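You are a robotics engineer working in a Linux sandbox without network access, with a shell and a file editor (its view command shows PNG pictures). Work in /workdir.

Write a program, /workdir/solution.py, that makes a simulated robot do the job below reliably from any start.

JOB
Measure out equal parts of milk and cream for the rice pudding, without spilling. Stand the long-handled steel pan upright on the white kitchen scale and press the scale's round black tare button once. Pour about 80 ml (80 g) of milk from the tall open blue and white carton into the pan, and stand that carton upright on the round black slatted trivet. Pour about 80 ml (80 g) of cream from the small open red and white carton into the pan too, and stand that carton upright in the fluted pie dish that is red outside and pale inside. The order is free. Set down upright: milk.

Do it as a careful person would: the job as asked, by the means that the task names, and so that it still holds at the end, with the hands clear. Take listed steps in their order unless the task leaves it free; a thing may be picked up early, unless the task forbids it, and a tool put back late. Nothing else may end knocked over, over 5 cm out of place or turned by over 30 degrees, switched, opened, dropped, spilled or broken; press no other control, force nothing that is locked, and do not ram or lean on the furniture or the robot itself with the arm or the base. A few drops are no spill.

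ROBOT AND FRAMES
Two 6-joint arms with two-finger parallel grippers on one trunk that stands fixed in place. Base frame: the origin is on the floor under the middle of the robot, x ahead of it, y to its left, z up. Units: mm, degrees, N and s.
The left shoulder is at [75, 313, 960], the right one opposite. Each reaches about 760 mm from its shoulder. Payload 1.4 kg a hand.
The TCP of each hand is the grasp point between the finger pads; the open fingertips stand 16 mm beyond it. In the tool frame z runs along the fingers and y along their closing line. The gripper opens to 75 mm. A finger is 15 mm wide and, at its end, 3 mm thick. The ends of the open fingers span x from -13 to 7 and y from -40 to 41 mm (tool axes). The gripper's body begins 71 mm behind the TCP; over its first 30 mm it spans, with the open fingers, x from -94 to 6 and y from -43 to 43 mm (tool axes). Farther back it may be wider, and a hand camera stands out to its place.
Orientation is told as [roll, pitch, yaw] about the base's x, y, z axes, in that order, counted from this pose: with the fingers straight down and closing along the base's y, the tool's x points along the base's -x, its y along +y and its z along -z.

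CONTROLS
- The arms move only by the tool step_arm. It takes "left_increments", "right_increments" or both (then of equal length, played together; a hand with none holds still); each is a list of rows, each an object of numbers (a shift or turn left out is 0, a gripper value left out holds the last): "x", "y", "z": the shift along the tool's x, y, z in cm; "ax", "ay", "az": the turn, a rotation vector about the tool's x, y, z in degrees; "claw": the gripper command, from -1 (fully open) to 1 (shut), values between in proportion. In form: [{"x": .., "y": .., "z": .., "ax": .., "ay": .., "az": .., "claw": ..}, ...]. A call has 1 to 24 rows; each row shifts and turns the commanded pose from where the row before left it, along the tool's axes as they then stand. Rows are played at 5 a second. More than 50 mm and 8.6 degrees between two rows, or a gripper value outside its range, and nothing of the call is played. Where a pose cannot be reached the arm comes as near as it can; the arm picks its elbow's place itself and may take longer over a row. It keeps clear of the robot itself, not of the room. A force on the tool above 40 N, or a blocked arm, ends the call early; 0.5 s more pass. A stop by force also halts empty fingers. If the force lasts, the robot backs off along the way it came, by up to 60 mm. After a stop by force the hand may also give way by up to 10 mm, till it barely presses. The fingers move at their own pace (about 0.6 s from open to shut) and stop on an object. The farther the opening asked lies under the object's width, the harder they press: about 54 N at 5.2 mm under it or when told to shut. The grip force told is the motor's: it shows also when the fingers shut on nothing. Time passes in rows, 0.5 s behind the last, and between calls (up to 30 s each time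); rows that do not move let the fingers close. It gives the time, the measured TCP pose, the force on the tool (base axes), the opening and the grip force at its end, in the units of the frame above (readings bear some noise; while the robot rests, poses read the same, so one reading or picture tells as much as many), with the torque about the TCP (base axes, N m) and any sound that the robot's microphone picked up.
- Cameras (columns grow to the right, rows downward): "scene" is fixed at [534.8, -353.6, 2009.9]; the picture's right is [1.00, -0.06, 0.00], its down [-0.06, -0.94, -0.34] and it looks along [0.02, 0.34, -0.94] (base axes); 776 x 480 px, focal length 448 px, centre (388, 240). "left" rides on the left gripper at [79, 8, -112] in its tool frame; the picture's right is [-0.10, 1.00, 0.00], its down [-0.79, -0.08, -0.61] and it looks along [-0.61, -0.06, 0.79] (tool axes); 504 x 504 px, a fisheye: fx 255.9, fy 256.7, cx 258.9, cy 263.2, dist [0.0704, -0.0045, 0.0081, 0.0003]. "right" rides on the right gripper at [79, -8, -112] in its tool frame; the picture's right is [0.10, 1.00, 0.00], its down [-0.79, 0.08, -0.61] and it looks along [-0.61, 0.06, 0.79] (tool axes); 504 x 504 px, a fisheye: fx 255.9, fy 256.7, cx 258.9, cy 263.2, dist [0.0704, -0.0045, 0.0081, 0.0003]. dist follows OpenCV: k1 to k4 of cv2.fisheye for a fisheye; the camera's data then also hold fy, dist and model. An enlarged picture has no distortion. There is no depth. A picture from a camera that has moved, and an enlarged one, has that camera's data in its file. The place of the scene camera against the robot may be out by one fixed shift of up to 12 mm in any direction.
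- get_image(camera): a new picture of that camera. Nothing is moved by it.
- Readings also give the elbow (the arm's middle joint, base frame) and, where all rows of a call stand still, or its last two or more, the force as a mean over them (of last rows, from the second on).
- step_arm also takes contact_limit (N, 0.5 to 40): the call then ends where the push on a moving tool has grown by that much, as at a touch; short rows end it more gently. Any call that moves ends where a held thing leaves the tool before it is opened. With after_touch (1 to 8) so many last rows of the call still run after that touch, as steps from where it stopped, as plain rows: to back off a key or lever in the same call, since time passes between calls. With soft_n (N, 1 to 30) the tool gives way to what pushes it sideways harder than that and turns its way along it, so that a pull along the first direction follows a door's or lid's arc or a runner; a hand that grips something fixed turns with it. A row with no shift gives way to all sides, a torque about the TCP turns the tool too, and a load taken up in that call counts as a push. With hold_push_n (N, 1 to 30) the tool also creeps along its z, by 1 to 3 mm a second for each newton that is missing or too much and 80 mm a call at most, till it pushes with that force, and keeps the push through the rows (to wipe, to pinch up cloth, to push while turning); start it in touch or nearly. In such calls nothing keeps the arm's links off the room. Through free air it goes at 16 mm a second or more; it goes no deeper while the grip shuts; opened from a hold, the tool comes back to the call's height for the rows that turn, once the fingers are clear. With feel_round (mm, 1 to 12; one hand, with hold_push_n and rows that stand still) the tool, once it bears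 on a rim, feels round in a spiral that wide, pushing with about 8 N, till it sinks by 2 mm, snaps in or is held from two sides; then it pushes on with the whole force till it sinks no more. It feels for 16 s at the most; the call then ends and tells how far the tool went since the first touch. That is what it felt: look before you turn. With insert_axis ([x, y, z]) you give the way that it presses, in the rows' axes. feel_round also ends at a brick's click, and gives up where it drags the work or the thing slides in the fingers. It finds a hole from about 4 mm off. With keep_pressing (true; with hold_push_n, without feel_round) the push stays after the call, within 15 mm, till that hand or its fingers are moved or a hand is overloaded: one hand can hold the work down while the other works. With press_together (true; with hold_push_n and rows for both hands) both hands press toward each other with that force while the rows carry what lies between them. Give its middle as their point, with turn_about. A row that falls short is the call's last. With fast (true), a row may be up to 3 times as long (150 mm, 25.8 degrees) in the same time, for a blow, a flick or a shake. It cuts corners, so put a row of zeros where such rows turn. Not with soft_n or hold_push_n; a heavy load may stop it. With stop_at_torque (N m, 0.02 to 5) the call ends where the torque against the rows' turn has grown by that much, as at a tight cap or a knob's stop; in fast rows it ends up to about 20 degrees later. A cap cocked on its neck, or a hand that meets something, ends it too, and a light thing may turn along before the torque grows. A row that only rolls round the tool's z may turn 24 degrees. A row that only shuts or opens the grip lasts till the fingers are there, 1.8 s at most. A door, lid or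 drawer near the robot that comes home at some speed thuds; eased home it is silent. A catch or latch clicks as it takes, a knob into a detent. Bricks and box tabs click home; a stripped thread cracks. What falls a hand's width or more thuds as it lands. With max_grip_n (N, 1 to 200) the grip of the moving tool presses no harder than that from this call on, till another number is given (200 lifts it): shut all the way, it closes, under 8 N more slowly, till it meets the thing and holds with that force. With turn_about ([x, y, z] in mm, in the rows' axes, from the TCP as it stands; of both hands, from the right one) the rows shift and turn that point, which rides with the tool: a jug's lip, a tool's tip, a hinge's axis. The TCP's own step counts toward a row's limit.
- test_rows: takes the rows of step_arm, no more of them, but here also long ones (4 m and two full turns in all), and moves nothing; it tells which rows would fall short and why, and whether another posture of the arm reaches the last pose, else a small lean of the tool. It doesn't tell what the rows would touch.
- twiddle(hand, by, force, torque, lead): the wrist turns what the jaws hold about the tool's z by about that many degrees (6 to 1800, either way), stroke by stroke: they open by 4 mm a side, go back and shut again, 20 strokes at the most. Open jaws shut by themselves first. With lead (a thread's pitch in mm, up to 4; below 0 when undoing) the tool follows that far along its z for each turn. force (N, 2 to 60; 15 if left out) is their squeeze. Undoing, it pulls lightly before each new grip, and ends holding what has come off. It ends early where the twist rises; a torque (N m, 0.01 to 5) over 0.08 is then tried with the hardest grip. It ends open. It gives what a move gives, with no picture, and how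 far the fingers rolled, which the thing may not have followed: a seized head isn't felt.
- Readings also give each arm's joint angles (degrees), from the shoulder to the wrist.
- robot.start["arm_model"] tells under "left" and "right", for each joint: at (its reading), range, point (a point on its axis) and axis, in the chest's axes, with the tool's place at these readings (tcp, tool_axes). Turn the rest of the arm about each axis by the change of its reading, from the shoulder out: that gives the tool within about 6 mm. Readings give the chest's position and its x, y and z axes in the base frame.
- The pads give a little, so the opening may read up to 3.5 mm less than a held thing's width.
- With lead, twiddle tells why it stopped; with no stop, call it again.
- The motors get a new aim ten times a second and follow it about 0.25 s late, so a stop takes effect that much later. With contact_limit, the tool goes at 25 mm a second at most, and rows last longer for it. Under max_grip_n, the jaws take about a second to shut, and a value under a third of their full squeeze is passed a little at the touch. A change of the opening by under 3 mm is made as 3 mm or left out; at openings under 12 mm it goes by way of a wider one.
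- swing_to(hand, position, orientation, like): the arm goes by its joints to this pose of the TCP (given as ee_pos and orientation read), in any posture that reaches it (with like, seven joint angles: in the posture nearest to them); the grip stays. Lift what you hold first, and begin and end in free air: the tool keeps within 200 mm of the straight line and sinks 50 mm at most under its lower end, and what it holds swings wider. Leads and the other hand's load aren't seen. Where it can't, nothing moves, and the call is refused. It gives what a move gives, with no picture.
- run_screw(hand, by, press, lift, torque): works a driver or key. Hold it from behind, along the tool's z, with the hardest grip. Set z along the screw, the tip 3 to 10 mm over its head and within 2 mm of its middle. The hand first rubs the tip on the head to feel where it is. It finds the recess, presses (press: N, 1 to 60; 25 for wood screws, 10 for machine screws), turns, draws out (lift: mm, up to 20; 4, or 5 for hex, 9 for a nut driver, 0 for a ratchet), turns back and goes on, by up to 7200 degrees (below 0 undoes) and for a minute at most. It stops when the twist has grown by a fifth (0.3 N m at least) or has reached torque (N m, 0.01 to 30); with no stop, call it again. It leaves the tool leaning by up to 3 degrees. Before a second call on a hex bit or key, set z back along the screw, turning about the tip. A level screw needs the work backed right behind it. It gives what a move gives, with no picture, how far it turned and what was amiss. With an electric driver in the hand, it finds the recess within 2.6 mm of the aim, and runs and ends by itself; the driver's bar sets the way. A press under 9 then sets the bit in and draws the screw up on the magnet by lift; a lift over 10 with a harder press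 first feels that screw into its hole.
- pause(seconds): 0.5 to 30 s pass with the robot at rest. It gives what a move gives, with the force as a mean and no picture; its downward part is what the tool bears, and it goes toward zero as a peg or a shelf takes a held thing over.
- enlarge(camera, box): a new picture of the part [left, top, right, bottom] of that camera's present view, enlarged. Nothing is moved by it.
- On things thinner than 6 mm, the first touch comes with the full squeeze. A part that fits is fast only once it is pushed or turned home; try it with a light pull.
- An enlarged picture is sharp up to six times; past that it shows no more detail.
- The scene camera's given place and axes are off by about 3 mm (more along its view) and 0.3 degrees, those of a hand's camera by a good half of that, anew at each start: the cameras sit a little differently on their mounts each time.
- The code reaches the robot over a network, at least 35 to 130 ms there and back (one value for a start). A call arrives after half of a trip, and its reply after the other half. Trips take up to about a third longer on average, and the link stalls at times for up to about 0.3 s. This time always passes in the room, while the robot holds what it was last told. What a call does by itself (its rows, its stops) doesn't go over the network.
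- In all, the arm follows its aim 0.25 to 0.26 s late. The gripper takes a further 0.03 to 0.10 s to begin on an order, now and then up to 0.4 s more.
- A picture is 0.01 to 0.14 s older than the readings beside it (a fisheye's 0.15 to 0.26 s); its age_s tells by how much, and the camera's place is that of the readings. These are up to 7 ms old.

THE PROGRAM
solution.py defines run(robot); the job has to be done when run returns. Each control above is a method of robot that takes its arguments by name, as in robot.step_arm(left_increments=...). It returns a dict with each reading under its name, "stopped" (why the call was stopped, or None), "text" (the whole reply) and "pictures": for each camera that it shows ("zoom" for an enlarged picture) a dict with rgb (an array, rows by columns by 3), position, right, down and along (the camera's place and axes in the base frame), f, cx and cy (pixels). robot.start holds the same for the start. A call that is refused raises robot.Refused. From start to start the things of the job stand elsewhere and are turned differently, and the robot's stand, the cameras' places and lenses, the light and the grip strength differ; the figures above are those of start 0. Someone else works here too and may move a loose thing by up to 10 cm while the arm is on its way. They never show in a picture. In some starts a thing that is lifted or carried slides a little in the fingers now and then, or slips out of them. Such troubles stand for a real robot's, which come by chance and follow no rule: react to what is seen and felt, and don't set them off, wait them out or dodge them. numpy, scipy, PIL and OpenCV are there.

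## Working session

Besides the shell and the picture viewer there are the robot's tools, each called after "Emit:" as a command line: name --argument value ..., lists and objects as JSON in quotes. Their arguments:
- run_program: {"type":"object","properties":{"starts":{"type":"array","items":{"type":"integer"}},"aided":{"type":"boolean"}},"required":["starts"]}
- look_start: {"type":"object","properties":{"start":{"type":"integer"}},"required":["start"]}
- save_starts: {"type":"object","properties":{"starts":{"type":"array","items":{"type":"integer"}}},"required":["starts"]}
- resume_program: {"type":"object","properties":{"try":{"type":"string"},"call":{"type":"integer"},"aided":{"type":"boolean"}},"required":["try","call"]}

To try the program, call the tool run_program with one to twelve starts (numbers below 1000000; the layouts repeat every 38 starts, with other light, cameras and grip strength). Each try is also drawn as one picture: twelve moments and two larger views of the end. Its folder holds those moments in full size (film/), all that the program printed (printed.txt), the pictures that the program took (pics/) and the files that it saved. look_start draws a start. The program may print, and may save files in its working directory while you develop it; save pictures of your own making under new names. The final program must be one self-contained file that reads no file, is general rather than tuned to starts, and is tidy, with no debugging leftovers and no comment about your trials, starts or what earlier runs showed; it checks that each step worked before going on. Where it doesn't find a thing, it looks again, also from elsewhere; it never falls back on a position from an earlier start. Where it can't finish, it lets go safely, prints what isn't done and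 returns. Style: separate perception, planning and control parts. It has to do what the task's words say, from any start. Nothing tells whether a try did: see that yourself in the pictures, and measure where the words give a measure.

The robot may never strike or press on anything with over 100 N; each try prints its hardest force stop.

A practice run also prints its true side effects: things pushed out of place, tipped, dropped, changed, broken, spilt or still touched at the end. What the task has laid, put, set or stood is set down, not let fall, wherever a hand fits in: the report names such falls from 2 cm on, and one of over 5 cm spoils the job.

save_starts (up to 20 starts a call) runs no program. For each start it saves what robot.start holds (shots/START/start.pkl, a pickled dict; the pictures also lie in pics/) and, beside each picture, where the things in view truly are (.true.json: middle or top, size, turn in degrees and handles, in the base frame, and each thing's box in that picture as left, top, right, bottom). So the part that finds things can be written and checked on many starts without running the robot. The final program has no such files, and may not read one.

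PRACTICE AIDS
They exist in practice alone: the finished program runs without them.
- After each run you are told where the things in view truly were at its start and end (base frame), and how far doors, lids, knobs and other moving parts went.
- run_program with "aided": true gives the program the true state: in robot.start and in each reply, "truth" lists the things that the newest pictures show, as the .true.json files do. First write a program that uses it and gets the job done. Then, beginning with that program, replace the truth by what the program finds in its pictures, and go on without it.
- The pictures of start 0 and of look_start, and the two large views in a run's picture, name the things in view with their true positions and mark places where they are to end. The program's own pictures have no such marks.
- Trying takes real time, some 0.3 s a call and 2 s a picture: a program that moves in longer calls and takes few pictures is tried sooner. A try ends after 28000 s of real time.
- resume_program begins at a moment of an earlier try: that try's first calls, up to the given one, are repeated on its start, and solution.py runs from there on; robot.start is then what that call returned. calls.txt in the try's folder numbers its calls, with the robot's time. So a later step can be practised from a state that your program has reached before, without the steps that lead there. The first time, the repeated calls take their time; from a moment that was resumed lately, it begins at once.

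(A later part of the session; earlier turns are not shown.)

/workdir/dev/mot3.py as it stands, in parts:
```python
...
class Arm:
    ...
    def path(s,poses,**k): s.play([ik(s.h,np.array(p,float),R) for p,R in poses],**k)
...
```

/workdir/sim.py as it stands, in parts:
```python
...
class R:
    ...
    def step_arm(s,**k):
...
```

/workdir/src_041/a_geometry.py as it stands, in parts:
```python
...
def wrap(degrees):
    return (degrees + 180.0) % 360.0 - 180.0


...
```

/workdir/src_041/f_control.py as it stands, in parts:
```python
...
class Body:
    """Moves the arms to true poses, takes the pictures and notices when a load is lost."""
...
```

Emit:
run_program --starts '[371,350,346,369,368,378,356,358,365,342,347,376]'

```text
start 371: the program ran to its end; ended at 567 s after 504 calls; force stops 0; side effects: milk carton broken; picture: runs/041_start371/film.png
truly, at the start (base frame, mm): milk pan middle [424.0, 227.0, 949.0], turned 85.0 degrees; kitchen scale pan top [588.0, -70.0, 918.0], turned -90.0 degrees; kitchen scale tare button middle [484.0, -125.0, 919.0], slid to -0.0 (shut 0.0, open 2.0); milk carton middle [603.0, 117.0, 1016.0], turned 175.0 degrees; trivet middle [615.0, 280.0, 909.0], turned -90.0 degrees; heavy cream carton middle [407.0, -275.0, 966.0], turned 145.0 degrees; pie dish middle [655.0, -340.0, 922.0], turned 178.0 degrees; dish cupboard drawer middle [596.0, -326.0, 779.0], slid to -0.0 (shut 0.0, open 465.0); lid middle [450.0, 600.0, 905.0], turned -90.0 degrees; cinnamon sugar jar middle [694.0, 420.0, 981.0], turned -90.0 degrees; kitchen scale middle [570.0, -70.0, 909.0], turned -90.0 degrees; right pantry cupboard door middle [401.0, 148.0, 510.0], turned to 0.0 degrees (shut 0.0, open 108.0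); salt shaker middle [666.0, 556.0, 935.0], turned -90.0 degrees
truly, at the end (base frame, mm): milk pan middle [664.0, -76.0, 967.0], turned -1.0 degrees; kitchen scale tare button middle [484.0, -125.0, 919.0], slid to -0.0 (shut 0.0, open 2.0); milk carton middle [615.0, 295.0, 1034.0], turned 154.0 degrees; trivet middle [615.0, 280.0, 909.0], turned -90.0 degrees; heavy cream carton middle [623.0, -322.0, 973.0], turned 149.0 degrees; pie dish middle [655.0, -340.0, 922.0], turned 178.0 degrees; kitchen scale middle [570.0, -70.0, 909.0], turned -90.0 degrees
truly, parts that move: kitchen scale tare button slides from 0 (shut) to 2 (open) mm: -0 at the start, -0 to 2 on the way, -0 at the end; dish cupboard drawer slides from 0 (shut) to 465 (open) mm: -0 at the start, -0 to -0 on the way, -0 at the end; right pantry cupboard door turns from 0 (shut) to 108 (open) degrees: 0 at the start, 0 to 0 on the way, 0 at the end; slow cooker dial turns from 0 (shut) to 180 (open) degrees: 0 at the start, 0 to 0 on the way, 0 at the end
Done: 79 g of milk and 79 g of cream are in the pan.

start 350: the program ran to its end; ended at 536 s after 493 calls; force stops 0; side effects: none; picture: runs/041_start350/film.png
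truly, at the start (base frame, mm): milk pan middle [483.0, 325.0, 949.0], turned 90.0 degrees; kitchen scale pan top [588.0, -20.0, 918.0], turned -90.0 degrees; kitchen scale tare button middle [484.0, -75.0, 919.0], slid to -0.0 (shut 0.0, open 2.0); milk carton middle [655.0, 164.0, 1016.0], turned -89.0 degrees; trivet middle [615.0, 330.0, 909.0], turned -90.0 degrees; heavy cream carton middle [498.0, -328.0, 966.0], turned -159.0 degrees; pie dish middle [746.0, -300.0, 922.0], turned 84.0 degrees; dish cupboard drawer middle [596.0, -276.0, 779.0], slid to -0.0 (shut 0.0, open 465.0); lid middle [450.0, 650.0, 905.0], turned -90.0 degrees; kitchen scale middle [570.0, -20.0, 909.0], turned -90.0 degrees; right pantry cupboard door middle [401.0, 198.0, 510.0], turned to 0.0 degrees (shut 0.0, open 108.0); slow cooker dial middle [703.0, 350.0, 943.0], turned to 0.0 degrees (shut 0.0, open 180.0); cinnamon sugar jar middle [694.0, 470.0, 981.0], turned -90.0 degrees
truly, at the end (base frame, mm): milk pan middle [665.0, -24.0, 967.0], turned -1.0 degrees; kitchen scale tare button middle [484.0, -75.0, 919.0], slid to -0.0 (shut 0.0, open 2.0); milk carton middle [611.0, 338.0, 1034.0], turned -73.0 degrees; trivet middle [615.0, 330.0, 909.0], turned -90.0 degrees; heavy cream carton middle [714.0, -305.0, 973.0], turned -167.0 degrees; pie dish middle [746.0, -300.0, 922.0], turned 84.0 degrees
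truly, parts that move: kitchen scale tare button slides from 0 (shut) to 2 (open) mm: -0 at the start, -0 to 2 on the way, -0 at the end; dish cupboard drawer slides from 0 (shut) to 465 (open) mm: -0 at the start, -0 to -0 on the way, -0 at the end; right pantry cupboard door turns from 0 (shut) to 108 (open) degrees: 0 at the start, 0 to 0 on the way, 0 at the end; slow cooker dial turns from 0 (shut) to 180 (open) degrees: 0 at the start, 0 to 0 on the way, 0 at the end
Done: 79 g of milk and 80 g of cream are in the pan.

start 346: the program ran to its end; ended at 552 s after 502 calls; force stops 0; side effects: none; picture: runs/041_start346/film.png
truly, at the start (base frame, mm): milk pan middle [483.0, 125.0, 949.0], turned 90.0 degrees; kitchen scale pan top [588.0, -220.0, 918.0], turned -90.0 degrees; kitchen scale tare button middle [484.0, -275.0, 919.0], slid to -0.0 (shut 0.0, open 2.0); milk carton middle [621.0, -64.0, 1016.0], turned 13.0 degrees; trivet middle [615.0, 130.0, 909.0], turned -90.0 degrees; heavy cream carton middle [460.0, -391.0, 966.0], turned 166.0 degrees; pie dish middle [735.0, -462.0, 922.0], turned 86.0 degrees; lid middle [450.0, 450.0, 905.0], turned -90.0 degrees; kitchen scale middle [570.0, -220.0, 909.0], turned -90.0 degrees; lid middle [450.0, 550.0, 905.0], turned -90.0 degrees; dish cupboard drawer middle [596.0, -476.0, 779.0], slid to -0.0 (shut 0.0, open 465.0); salt shaker middle [666.0, 406.0, 935.0], turned -90.0 degrees; cinnamon sugar jar middle [694.0, 270.0, 981.0], turned -90.0 degrees; left pantry cupboard door middle [401.0, 448.0, 510.0], turned to 0.0 degrees (shut 0.0, open 108.0); slow cooker dial middle [703.0, 150.0, 943.0], turned to 0.0 degrees (shut 0.0, open 180.0)
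truly, at the end (base frame, mm): milk pan middle [664.0, -216.0, 967.0], turned 6.0 degrees; kitchen scale tare button middle [484.0, -275.0, 919.0], slid to -0.0 (shut 0.0, open 2.0); milk carton middle [618.0, 127.0, 1034.0], turned 26.0 degrees; trivet middle [615.0, 130.0, 909.0], turned -90.0 degrees; heavy cream carton middle [700.0, -446.0, 973.0], turned 154.0 degrees; pie dish middle [735.0, -462.0, 922.0], turned 85.0 degrees; lid middle [450.0, 450.0, 905.0], turned -90.0 degrees; kitchen scale middle [570.0, -220.0, 909.0], turned -90.0 degrees; lid middle [450.0, 550.0, 905.0], turned -90.0 degrees
truly, parts that move: kitchen scale tare button slides from 0 (shut) to 2 (open) mm: -0 at the start, -0 to 2 on the way, -0 at the end; dish cupboard drawer slides from 0 (shut) to 465 (open) mm: -0 at the start, -0 to -0 on the way, -0 at the end; left pantry cupboard door turns from 0 (shut) to 108 (open) degrees: 0 at the start, 0 to 0 on the way, 0 at the end; slow cooker dial turns from 0 (shut) to 180 (open) degrees: 0 at the start, 0 to 0 on the way, 0 at the end
Done: 80 g of milk and 79 g of cream are in the pan.

start 369: the program ran to its end; ended at 535 s after 496 calls; force stops 0; side effects: none; picture: runs/041_start369/film.png
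truly, at the start (base frame, mm): milk pan middle [362.0, 325.0, 949.0], turned 90.0 degrees; kitchen scale pan top [538.0, -20.0, 918.0], turned -90.0 degrees; kitchen scale tare button middle [434.0, -75.0, 919.0], slid to -0.0 (shut 0.0, open 2.0); milk carton middle [499.0, 179.0, 1016.0], turned -171.0 degrees; trivet middle [565.0, 330.0, 909.0], turned -90.0 degrees; heavy cream carton middle [413.0, -225.0, 966.0], turned -26.0 degrees; pie dish middle [637.0, -312.0, 922.0], turned 0.0 degrees; slow cooker dial middle [653.0, 350.0, 943.0], turned to 0.0 degrees (shut 0.0, open 180.0); cinnamon sugar jar middle [644.0, 470.0, 981.0], turned -90.0 degrees; lid middle [400.0, 650.0, 905.0], turned -90.0 degrees; kitchen scale middle [520.0, -20.0, 909.0], turned -90.0 degrees; dish cupboard drawer middle [546.0, -276.0, 779.0], slid to -0.0 (shut 0.0, open 465.0); salt shaker middle [616.0, 606.0, 935.0], turned -90.0 degrees
truly, at the end (base frame, mm): milk pan middle [615.0, -32.0, 967.0], turned -5.0 degrees; kitchen scale pan top [538.0, -20.0, 918.0], turned -90.0 degrees; kitchen scale tare button middle [434.0, -75.0, 919.0], slid to -0.0 (shut 0.0, open 2.0); milk carton middle [565.0, 339.0, 1034.0], turned 160.0 degrees; trivet middle [565.0, 330.0, 909.0], turned -90.0 degrees; heavy cream carton middle [615.0, -312.0, 973.0], turned -1.0 degrees; pie dish middle [637.0, -312.0, 922.0], turned 0.0 degrees; kitchen scale middle [520.0, -20.0, 909.0], turned -90.0 degrees; slow cooker dial middle [653.0, 350.0, 943.0], turned to 0.0 degrees (shut 0.0, open 180.0)
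truly, parts that move: kitchen scale tare button slides from 0 (shut) to 2 (open) mm: -0 at the start, -0 to 2 on the way, -0 at the end; slow cooker dial turns from 0 (shut) to 180 (open) degrees: 0 at the start, 0 to 0 on the way, 0 at the end; dish cupboard drawer slides from 0 (shut) to 465 (open) mm: -0 at the start, -0 to -0 on the way, -0 at the end
Done: 81 g of milk and 80 g of cream are in the pan.

start 368: the program ran to its end; ended at 549 s after 507 calls; force stops 0; side effects: none; picture: runs/041_start368/film.png
truly, at the start (base frame, mm): milk pan middle [486.0, 376.0, 949.0], turned 90.0 degrees; kitchen scale pan top [588.0, 30.0, 918.0], turned -90.0 degrees; kitchen scale tare button middle [484.0, -25.0, 919.0], slid to -0.0 (shut 0.0, open 2.0); milk carton middle [644.0, 196.0, 1016.0], turned -20.0 degrees; trivet middle [615.0, 380.0, 909.0], turned -90.0 degrees; heavy cream carton middle [384.0, -138.0, 966.0], turned 78.0 degrees; pie dish middle [740.0, -243.0, 922.0], turned 93.0 degrees; lid middle [450.0, 700.0, 905.0], turned -90.0 degrees; lid middle [450.0, 800.0, 905.0], turned -90.0 degrees; dish cupboard drawer middle [596.0, -226.0, 779.0], slid to -0.0 (shut 0.0, open 465.0); salt shaker middle [666.0, 656.0, 935.0], turned -90.0 degrees; left pantry cupboard door middle [401.0, 698.0, 510.0], turned to 0.0 degrees (shut 0.0, open 108.0); cinnamon sugar jar middle [694.0, 520.0, 981.0], turned -90.0 degrees; kitchen scale middle [570.0, 30.0, 909.0], turned -90.0 degrees
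truly, at the end (base frame, mm): milk pan middle [658.0, 25.0, 967.0], turned -2.0 degrees; kitchen scale pan top [588.0, 30.0, 918.0], turned -90.0 degrees; kitchen scale tare button middle [484.0, -25.0, 919.0], slid to -0.0 (shut 0.0, open 2.0); milk carton middle [621.0, 395.0, 1034.0], turned -28.0 degrees; trivet middle [620.0, 382.0, 909.0], turned -88.0 degrees; heavy cream carton middle [703.0, -234.0, 973.0], turned 70.0 degrees; pie dish middle [740.0, -243.0, 922.0], turned 93.0 degrees; kitchen scale middle [570.0, 30.0, 909.0], turned -90.0 degrees
truly, parts that move: kitchen scale tare button slides from 0 (shut) to 2 (open) mm: -0 at the start, -0 to 2 on the way, -0 at the end; dish cupboard drawer slides from 0 (shut) to 465 (open) mm: -0 at the start, -0 to -0 on the way, -0 at the end; left pantry cupboard door turns from 0 (shut) to 108 (open) degrees: 0 at the start, 0 to 0 on the way, 0 at the end; slow cooker dial turns from 0 (shut) to 180 (open) degrees: 0 at the start, 0 to 0 on the way, 0 at the end
Done: 79 g of milk and 79 g of cream are in the pan.

start 378: the program ran to its end; ended at 737 s after 643 calls; force stops 0; side effects: none; picture: runs/041_start378/film.png
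truly, at the start (base frame, mm): milk pan middle [433.0, 325.0, 949.0], turned 90.0 degrees; kitchen scale pan top [538.0, -20.0, 918.0], turned -90.0 degrees; kitchen scale tare button middle [434.0, -75.0, 919.0], slid to -0.0 (shut 0.0, open 2.0); milk carton middle [595.0, 164.0, 1016.0], turned -168.0 degrees; trivet middle [565.0, 330.0, 909.0], turned -90.0 degrees; heavy cream carton middle [336.0, -190.0, 966.0], turned 14.0 degrees; pie dish middle [693.0, -297.0, 922.0], turned -178.0 degrees; lid middle [400.0, 650.0, 905.0], turned -90.0 degrees; lid middle [400.0, 750.0, 905.0], turned -90.0 degrees; salt shaker middle [616.0, 606.0, 935.0], turned -90.0 degrees; cinnamon sugar jar middle [644.0, 470.0, 981.0], turned -90.0 degrees; slow cooker dial middle [653.0, 350.0, 943.0], turned to 0.0 degrees (shut 0.0, open 180.0); dish cupboard drawer middle [546.0, -276.0, 779.0], slid to -0.0 (shut 0.0, open 465.0)
truly, at the end (base frame, mm): milk pan middle [613.0, -28.0, 967.0], turned -6.0 degrees; kitchen scale tare button middle [434.0, -75.0, 919.0], slid to -0.0 (shut 0.0, open 2.0); milk carton middle [566.0, 342.0, 1034.0], turned 146.0 degrees; trivet middle [565.0, 330.0, 909.0], turned -90.0 degrees; heavy cream carton middle [655.0, -297.0, 973.0], turned -3.0 degrees; pie dish middle [693.0, -297.0, 922.0], turned -178.0 degrees; kitchen scale middle [520.0, -20.0, 909.0], turned -90.0 degrees; slow cooker dial middle [653.0, 350.0, 943.0], turned to 0.0 degrees (shut 0.0, open 180.0)
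truly, parts that move: kitchen scale tare button slides from 0 (shut) to 2 (open) mm: -0 at the start, -0 to 2 on the way, -0 at the end; slow cooker dial turns from 0 (shut) to 180 (open) degrees: 0 at the start, 0 to 0 on the way, 0 at the end; dish cupboard drawer slides from 0 (shut) to 465 (open) mm: -0 at the start, -0 to -0 on the way, -0 at the end
Done: 80 g of milk and 81 g of cream are in the pan.

start 356: the program ran to its end; ended at 600 s after 549 calls; force stops 0; side effects: none; picture: runs/041_start356/film.png
truly, at the start (base frame, mm): milk pan middle [433.0, 275.0, 949.0], turned 90.0 degrees; kitchen scale pan top [538.0, -70.0, 918.0], turned -90.0 degrees; kitchen scale tare button middle [434.0, -125.0, 919.0], slid to -0.0 (shut 0.0, open 2.0); milk carton middle [587.0, 117.0, 1016.0], turned 153.0 degrees; trivet middle [565.0, 280.0, 909.0], turned -90.0 degrees; heavy cream carton middle [451.0, -249.0, 966.0], turned -128.0 degrees; pie dish middle [660.0, -320.0, 922.0], turned 167.0 degrees; lid middle [400.0, 600.0, 905.0], turned -90.0 degrees; slow cooker dial middle [653.0, 300.0, 943.0], turned to 0.0 degrees (shut 0.0, open 180.0); cinnamon sugar jar middle [644.0, 420.0, 981.0], turned -90.0 degrees; salt shaker middle [616.0, 556.0, 935.0], turned -90.0 degrees; dish cupboard drawer middle [546.0, -326.0, 779.0], slid to -0.0 (shut 0.0, open 465.0); lid middle [400.0, 700.0, 905.0], turned -90.0 degrees; kitchen scale middle [520.0, -70.0, 909.0], turned -90.0 degrees; wooden spoon middle [752.0, 360.0, 1042.0], turned -5.0 degrees
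truly, at the end (base frame, mm): milk pan middle [614.0, -70.0, 967.0], turned -1.0 degrees; kitchen scale tare button middle [434.0, -125.0, 919.0], slid to -0.0 (shut 0.0, open 2.0); milk carton middle [564.0, 287.0, 1034.0], turned 165.0 degrees; trivet middle [565.0, 280.0, 909.0], turned -90.0 degrees; heavy cream carton middle [638.0, -319.0, 973.0], turned -92.0 degrees; pie dish middle [660.0, -320.0, 922.0], turned 167.0 degrees; kitchen scale middle [520.0, -70.0, 909.0], turned -90.0 degrees; slow cooker dial middle [653.0, 300.0, 943.0], turned to 0.0 degrees (shut 0.0, open 180.0); cinnamon sugar jar middle [644.0, 420.0, 981.0], turned -90.0 degrees; lid middle [400.0, 600.0, 905.0], turned -90.0 degrees
truly, parts that move: kitchen scale tare button slides from 0 (shut) to 2 (open) mm: -0 at the start, -0 to 2 on the way, -0 at the end; slow cooker dial turns from 0 (shut) to 180 (open) degrees: 0 at the start, 0 to 0 on the way, 0 at the end; dish cupboard drawer slides from 0 (shut) to 465 (open) mm: -0 at the start, -0 to -0 on the way, -0 at the end
Done: 79 g of milk and 80 g of cream are in the pan.

start 358: the program ran to its end; ended at 627 s after 541 calls; force stops 0; side effects: none; picture: runs/041_start358/film.png
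truly, at the start (base frame, mm): milk pan middle [483.0, 375.0, 949.0], turned 90.0 degrees; kitchen scale pan top [588.0, 30.0, 918.0], turned -90.0 degrees; kitchen scale tare button middle [484.0, -25.0, 919.0], slid to -0.0 (shut 0.0, open 2.0); milk carton middle [629.0, 226.0, 1016.0], turned 71.0 degrees; trivet middle [615.0, 380.0, 909.0], turned -90.0 degrees; heavy cream carton middle [420.0, -229.0, 966.0], turned 163.0 degrees; pie dish middle [671.0, -202.0, 922.0], turned 3.0 degrees; lid middle [450.0, 700.0, 905.0], turned -90.0 degrees; lid middle [450.0, 800.0, 905.0], turned -90.0 degrees; dish cupboard drawer middle [596.0, -226.0, 779.0], slid to -0.0 (shut 0.0, open 465.0); salt shaker middle [666.0, 656.0, 935.0], turned -90.0 degrees; left pantry cupboard door middle [401.0, 698.0, 510.0], turned to 0.0 degrees (shut 0.0, open 108.0); cinnamon sugar jar middle [694.0, 520.0, 981.0], turned -90.0 degrees
truly, at the end (base frame, mm): milk pan middle [662.0, 26.0, 967.0], turned -2.0 degrees; kitchen scale tare button middle [484.0, -25.0, 919.0], slid to -0.0 (shut 0.0, open 2.0); milk carton middle [616.0, 392.0, 1034.0], turned 75.0 degrees; trivet middle [616.0, 380.0, 909.0], turned -90.0 degrees; heavy cream carton middle [637.0, -189.0, 973.0], turned 151.0 degrees; pie dish middle [671.0, -202.0, 922.0], turned 3.0 degrees; kitchen scale middle [570.0, 30.0, 909.0], turned -90.0 degrees
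truly, parts that move: kitchen scale tare button slides from 0 (shut) to 2 (open) mm: -0 at the start, -0 to 2 on the way, -0 at the end; dish cupboard drawer slides from 0 (shut) to 465 (open) mm: -0 at the start, -0 to -0 on the way, -0 at the end; left pantry cupboard door turns from 0 (shut) to 108 (open) degrees: 0 at the start, 0 to 0 on the way, 0 at the end; slow cooker dial turns from 0 (shut) to 180 (open) degrees: 0 at the start, 0 to 0 on the way, 0 at the end
Done: 80 g of milk and 80 g of cream are in the pan.

start 365: the program ran to its end; ended at 536 s after 493 calls; force stops 0; side effects: none; picture: runs/041_start365/film.png
truly, at the start (base frame, mm): milk pan middle [483.0, 325.0, 949.0], turned 90.0 degrees; kitchen scale pan top [588.0, -20.0, 918.0], turned -90.0 degrees; kitchen scale tare button middle [484.0, -75.0, 919.0], slid to -0.0 (shut 0.0, open 2.0); milk carton middle [623.0, 117.0, 1016.0], turned 10.0 degrees; trivet middle [615.0, 330.0, 909.0], turned -90.0 degrees; heavy cream carton middle [514.0, -328.0, 966.0], turned -75.0 degrees; pie dish middle [710.0, -310.0, 922.0], turned -90.0 degrees; lid middle [450.0, 750.0, 905.0], turned -90.0 degrees; dish cupboard drawer middle [596.0, -276.0, 779.0], slid to -0.0 (shut 0.0, open 465.0); salt shaker middle [666.0, 606.0, 935.0], turned -90.0 degrees; kitchen scale middle [570.0, -20.0, 909.0], turned -90.0 degrees; cinnamon sugar jar middle [694.0, 470.0, 981.0], turned -90.0 degrees; left pantry cupboard door middle [401.0, 648.0, 510.0], turned to 0.0 degrees (shut 0.0, open 108.0); slow cooker dial middle [703.0, 350.0, 943.0], turned to 0.0 degrees (shut 0.0, open 180.0); mixing bowl middle [711.0, 726.0, 974.0], turned -90.0 degrees; mesh strainer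 middle [670.0, 759.0, 1018.0], turned -38.0 degrees
truly, at the end (base frame, mm): milk pan middle [664.0, -23.0, 967.0], turned 1.0 degrees; kitchen scale tare button middle [484.0, -75.0, 919.0], slid to -0.0 (shut 0.0, open 2.0); milk carton middle [618.0, 345.0, 1034.0], turned -33.0 degrees; trivet middle [615.0, 330.0, 909.0], turned -90.0 degrees; heavy cream carton middle [675.0, -325.0, 973.0], turned -65.0 degrees; pie dish middle [710.0, -310.0, 922.0], turned -90.0 degrees
truly, parts that move: kitchen scale tare button slides from 0 (shut) to 2 (open) mm: -0 at the start, -0 to 2 on the way, -0 at the end; dish cupboard drawer slides from 0 (shut) to 465 (open) mm: -0 at the start, -0 to -0 on the way, -0 at the end; left pantry cupboard door turns from 0 (shut) to 108 (open) degrees: 0 at the start, 0 to 0 on the way, 0 at the end; slow cooker dial turns from 0 (shut) to 180 (open) degrees: 0 at the start, 0 to 0 on the way, 0 at the end
Done: 80 g of milk and 81 g of cream are in the pan.

start 342: the simulator could not run this start; take another

start 347: the program ran to its end; ended at 561 s after 483 calls; force stops 0; side effects: none; picture: runs/041_start347/film.png
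truly, at the start (base frame, mm): milk pan middle [483.0, 325.0, 949.0], turned 90.0 degrees; kitchen scale pan top [588.0, -20.0, 918.0], turned -90.0 degrees; kitchen scale tare button middle [484.0, -75.0, 919.0], slid to -0.0 (shut 0.0, open 2.0); milk carton middle [558.0, 122.0, 1016.0], turned 12.0 degrees; trivet middle [615.0, 330.0, 909.0], turned -90.0 degrees; heavy cream carton middle [449.0, -188.0, 966.0], turned 74.0 degrees; pie dish middle [740.0, -297.0, 922.0], turned 104.0 degrees; lid middle [450.0, 750.0, 905.0], turned -90.0 degrees; dish cupboard drawer middle [596.0, -276.0, 779.0], slid to -0.0 (shut 0.0, open 465.0); salt shaker middle [666.0, 606.0, 935.0], turned -90.0 degrees; kitchen scale middle [570.0, -20.0, 909.0], turned -90.0 degrees; left pantry cupboard door middle [401.0, 648.0, 510.0], turned to 0.0 degrees (shut 0.0, open 108.0); cinnamon sugar jar middle [694.0, 470.0, 981.0], turned -90.0 degrees; mixing bowl middle [711.0, 726.0, 974.0], turned -90.0 degrees; slow cooker dial middle [703.0, 350.0, 943.0], turned to 0.0 degrees (shut 0.0, open 180.0); mesh strainer middle [670.0, 759.0, 1018.0], turned -38.0 degrees
truly, at the end (base frame, mm): milk pan middle [656.0, 12.0, 967.0], turned 27.0 degrees; kitchen scale tare button middle [484.0, -75.0, 919.0], slid to -0.0 (shut 0.0, open 2.0); milk carton middle [622.0, 338.0, 1034.0], turned 43.0 degrees; trivet middle [619.0, 332.0, 909.0], turned -89.0 degrees; heavy cream carton middle [707.0, -296.0, 973.0], turned 90.0 degrees; pie dish middle [740.0, -297.0, 922.0], turned 104.0 degrees
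truly, parts that move: kitchen scale tare button slides from 0 (shut) to 2 (open) mm: -0 at the start, -0 to 1.4 on the way, -0 at the end; dish cupboard drawer slides from 0 (shut) to 465 (open) mm: -0 at the start, -0 to -0 on the way, -0 at the end; left pantry cupboard door turns from 0 (shut) to 108 (open) degrees: 0 at the start, 0 to 0 on the way, 0 at the end; slow cooker dial turns from 0 (shut) to 180 (open) degrees: 0 at the start, 0 to 0 on the way, 0 at the end
Done: 80 g of milk and 80 g of cream are in the pan.

start 376: the program ran to its end; ended at 562 s after 491 calls; force stops 0; side effects: none; picture: runs/041_start376/film.png
truly, at the start (base frame, mm): milk pan middle [483.0, 325.0, 949.0], turned 90.0 degrees; kitchen scale pan top [588.0, -20.0, 918.0], turned -90.0 degrees; kitchen scale tare button middle [484.0, -75.0, 919.0], slid to -0.0 (shut 0.0, open 2.0); milk carton middle [626.0, 169.0, 1016.0], turned 168.0 degrees; trivet middle [615.0, 330.0, 909.0], turned -90.0 degrees; heavy cream carton middle [456.0, -228.0, 966.0], turned -44.0 degrees; pie dish middle [726.0, -255.0, 922.0], turned 93.0 degrees; lid middle [450.0, 650.0, 905.0], turned -90.0 degrees; lid middle [450.0, 750.0, 905.0], turned -90.0 degrees; dish cupboard drawer middle [596.0, -276.0, 779.0], slid to -0.0 (shut 0.0, open 465.0); salt shaker middle [666.0, 606.0, 935.0], turned -90.0 degrees; kitchen scale middle [570.0, -20.0, 909.0], turned -90.0 degrees; cinnamon sugar jar middle [694.0, 470.0, 981.0], turned -90.0 degrees; left pantry cupboard door middle [401.0, 648.0, 510.0], turned to 0.0 degrees (shut 0.0, open 108.0); slow cooker dial middle [703.0, 350.0, 943.0], turned to 0.0 degrees (shut 0.0, open 180.0)
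truly, at the end (base frame, mm): milk pan middle [661.0, -26.0, 967.0], turned -2.0 degrees; kitchen scale pan top [588.0, -20.0, 918.0], turned -90.0 degrees; kitchen scale tare button middle [484.0, -75.0, 919.0], slid to -0.0 (shut 0.0, open 2.0); milk carton middle [623.0, 339.0, 1034.0], turned 146.0 degrees; trivet middle [616.0, 331.0, 909.0], turned -90.0 degrees; heavy cream carton middle [689.0, -258.0, 973.0], turned 2.0 degrees; pie dish middle [726.0, -255.0, 922.0], turned 93.0 degrees
truly, parts that move: kitchen scale tare button slides from 0 (shut) to 2 (open) mm: -0 at the start, -0 to 2 on the way, -0 at the end; dish cupboard drawer slides from 0 (shut) to 465 (open) mm: -0 at the start, -0 to -0 on the way, -0 at the end; left pantry cupboard door turns from 0 (shut) to 108 (open) degrees: 0 at the start, 0 to 0 on the way, 0 at the end; slow cooker dial turns from 0 (shut) to 180 (open) degrees: 0 at the start, 0 to 0 on the way, 0 at the end
Done: 78 g of milk and 80 g of cream are in the pan.
```

```bash
cd /workdir; for r in runs/041_start*; do echo $r $(grep ' gap ' $r/log.txt | awk '{print $6}' | head -8) '| held gaps' $(grep -o 'gap[56][0-9]\.[0-9]' $r/log.txt | uniq | tr -d 'gap' | tr '\n' ' ' | cut -c1-120); done; cat runs/041_start371/printed.txt; ls runs/041_start371/pics | head -5; grep -l broken runs/*/printed.txt runs/*/*.txt 2>/dev/null | head
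```

```text
runs/041_start346 6.8 0.0 66.5 53.8 | held gaps 66.5 66.2 53.8 53.5
runs/041_start347 7.0 0.0 66.4 53.4 | held gaps 66.4 66.2 53.4 53.2
runs/041_start350 7.0 0.0 63.7 53.8 | held gaps 63.7 63.4 53.8
runs/041_start356 6.7 7.4 0.0 66.2 52.2 | held gaps 66.2 52.2 51.8
runs/041_start358 7.0 0.0 66.5 53.8 | held gaps 66.5 66.4 53.8 53.3
runs/041_start365 6.8 0.0 66.1 52.1 | held gaps 65.7 52.1 51.7
runs/041_start368 7.1 0.0 66.4 53.8 | held gaps 66.4 53.8 53.6
runs/041_start369 7.5 0.0 64.3 54.1 | held gaps 64.3 63.9 54.1 53.7
runs/041_start371 7.2 0.0 62.1 53.9 | held gaps 62.1 53.9 53.7
runs/041_start376 6.4 0.0 66.1 52.9 | held gaps 66.1 52.9
runs/041_start378 7.0 0.0 66.3 52.3 51.9 52.6 | held gaps 66.3 51.1 51.9 51.5 52.6
Done: 79 g of milk and 79 g of cream are in the pan.
000_left.json
000_left.png
000_right.json
000_right.png
000_scene.json
```

View /workdir/runs/041_start371/film.png

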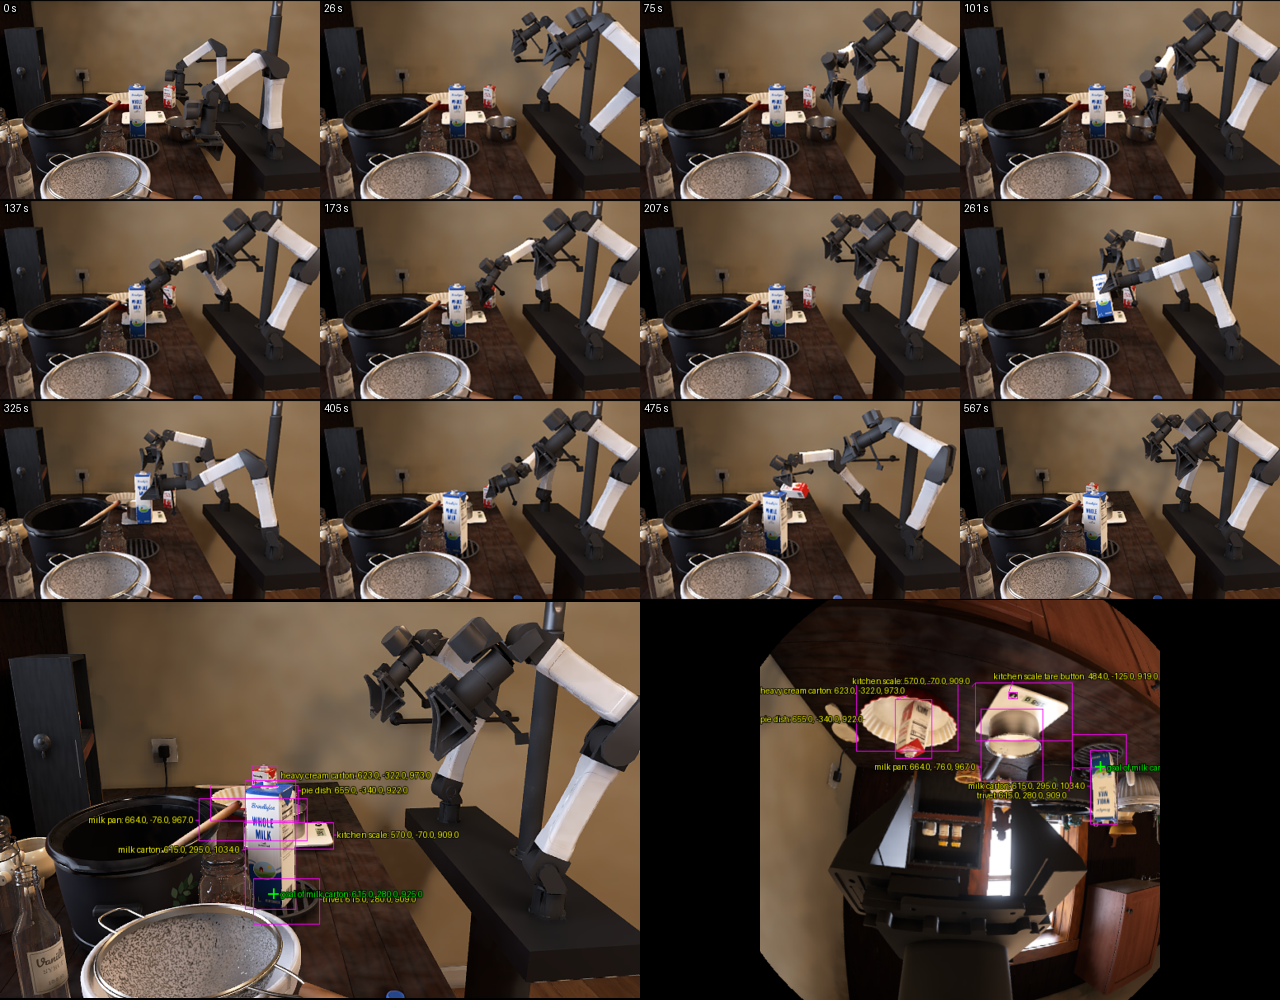

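```bash
cd /workdir; cat rs.sh; ls runs/041_start371/looks/*s.pkl; grep -n 'TAKE\| gap ' runs/041_start371/log.txt
cat > solution.py <<'E'
import sys; sys.path.insert(0,'/workdir/dev')
import wrap
sol=wrap.sol
sg=sol.Body.set_gap
def set_gap(b,side,gap):
    if gap: return sg(b,side,gap)
    def grip(f):
        r=b.robot.step_arm(**{side+'_increments':[{'claw':1.0}]+[{}]*9},max_grip_n=f)
        return '%.1f N %.1f mm'%(r[side+'_grasp_force'],r[side+'_finger_gap'])
    for f in (8,12,16,20,24,28,32,36,40,45,50,200):
        print(f,grip(f),' back at 8:',grip(8))
    b.robot.step_arm(**{side+'_increments':[{'claw':-1.0}]+[{}]*5})
    raise StopIteration
sol.Body.set_gap=set_gap
def run(robot): wrap.run(robot,resume='/workdir/runs/041_start371/looks/CALLs.pkl')
E
```

```text
#!/bin/bash
cat > /workdir/solution.py <<X
import sys; sys.path.insert(0,'/workdir/dev')
import wrap
def run(robot): wrap.run(robot,resume='/workdir/runs/$1/looks/$2s.pkl',stop=lambda j: ${3:-False})
X
runs/041_start371/looks/000s.pkl
runs/041_start371/looks/031s.pkl
runs/041_start371/looks/068s.pkl
runs/041_start371/looks/104s.pkl
runs/041_start371/looks/133s.pkl
runs/041_start371/looks/174s.pkl
runs/041_start371/looks/292s.pkl
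runs/041_start371/looks/323s.pkl
runs/041_start371/looks/360s.pkl
runs/041_start371/looks/454s.pkl
runs/041_start371/looks/493s.pkl
5: 31  35.0 TAKE pan
19: 57  98.3   gap right 0.0 7.2
44:105 165.2   gap right 0.0 0.0
63:133 196.5 TAKE milk
80:163 235.6   gap left 0.0 62.1
205:323 370.9 TAKE cream
219:349 409.0   gap right 0.0 53.9
```

```bash
cd /workdir; sed -i 's/CALLs/133s/' solution.py
```

```text
(no output)
```

Emit:
resume_program --try "041_start371" --call 133

```text
start 371: the program ran to its end; ended at 298 s after 54 calls; force stops 0; side effects: milk carton broken; picture: runs/042_start371/film.png
truly, at the start (base frame, mm): milk pan middle [424.0, 227.0, 949.0], turned 85.0 degrees; kitchen scale pan top [588.0, -70.0, 918.0], turned -90.0 degrees; kitchen scale tare button middle [484.0, -125.0, 919.0], slid to -0.0 (shut 0.0, open 2.0); milk carton middle [603.0, 117.0, 1016.0], turned 175.0 degrees; trivet middle [615.0, 280.0, 909.0], turned -90.0 degrees; heavy cream carton middle [407.0, -275.0, 966.0], turned 145.0 degrees; pie dish middle [655.0, -340.0, 922.0], turned 178.0 degrees; dish cupboard drawer middle [596.0, -326.0, 779.0], slid to -0.0 (shut 0.0, open 465.0); lid middle [450.0, 600.0, 905.0], turned -90.0 degrees; cinnamon sugar jar middle [694.0, 420.0, 981.0], turned -90.0 degrees; kitchen scale middle [570.0, -70.0, 909.0], turned -90.0 degrees; right pantry cupboard door middle [401.0, 148.0, 510.0], turned to 0.0 degrees (shut 0.0, open 108.0); salt shaker middle [666.0, 556.0, 935.0], turned -90.0 degrees
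truly, at the end (base frame, mm): milk pan middle [664.0, -76.0, 967.0], turned -1.0 degrees; kitchen scale pan top [588.0, -70.0, 918.0], turned -90.0 degrees; kitchen scale tare button middle [484.0, -125.0, 919.0], slid to -0.0 (shut 0.0, open 2.0); milk carton middle [604.0, 117.0, 1016.0], turned 175.0 degrees; trivet middle [615.0, 280.0, 909.0], turned -90.0 degrees; heavy cream carton middle [407.0, -275.0, 966.0], turned 145.0 degrees; pie dish middle [655.0, -340.0, 922.0], turned 178.0 degrees; kitchen scale middle [570.0, -70.0, 909.0], turned -90.0 degrees; slow cooker dial middle [703.0, 300.0, 943.0], turned to 0.0 degrees (shut 0.0, open 180.0); stoneware crock middle [850.0, 300.0, 1008.0], turned -90.0 degrees; slow cooker middle [849.0, 300.0, 983.0], turned -90.0 degrees; wooden spoon middle [802.0, 360.0, 1042.0], turned -5.0 degrees; cinnamon sugar jar middle [694.0, 420.0, 981.0], turned -90.0 degrees
truly, parts that move: kitchen scale tare button slides from 0 (shut) to 2 (open) mm: -0 at the start, -0 to 2 on the way, -0 at the end; dish cupboard drawer slides from 0 (shut) to 465 (open) mm: -0 at the start, -0 to -0 on the way, -0 at the end; right pantry cupboard door turns from 0 (shut) to 108 (open) degrees: 0 at the start, 0 to 0 on the way, 0 at the end; slow cooker dial turns from 0 (shut) to 180 (open) degrees: 0 at the start, 0 to 0 on the way, 0 at the end
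8 9.6 N 67.7 mm  back at 8: 9.8 N 67.7 mm
12 10.2 N 67.7 mm  back at 8: 10.1 N 67.7 mm
16 10.3 N 67.7 mm  back at 8: 9.9 N 67.7 mm
20 19.4 N 67.3 mm  back at 8: 8.5 N 67.8 mm
24 20.0 N 67.3 mm  back at 8: 8.7 N 67.8 mm
28 26.3 N 67.1 mm  back at 8: 9.7 N 67.7 mm
32 32.4 N 66.9 mm  back at 8: 10.9 N 67.7 mm
36 37.8 N 66.7 mm  back at 8: 11.9 N 67.7 mm
40 37.0 N 66.8 mm  back at 8: 11.3 N 67.7 mm
45 41.9 N 66.5 mm  back at 8: 12.2 N 67.7 mm
50 46.5 N 66.4 mm  back at 8: 12.3 N 67.4 mm
200 56.8 N 62.3 mm  back at 8: 7.3 N 63.7 mm
```

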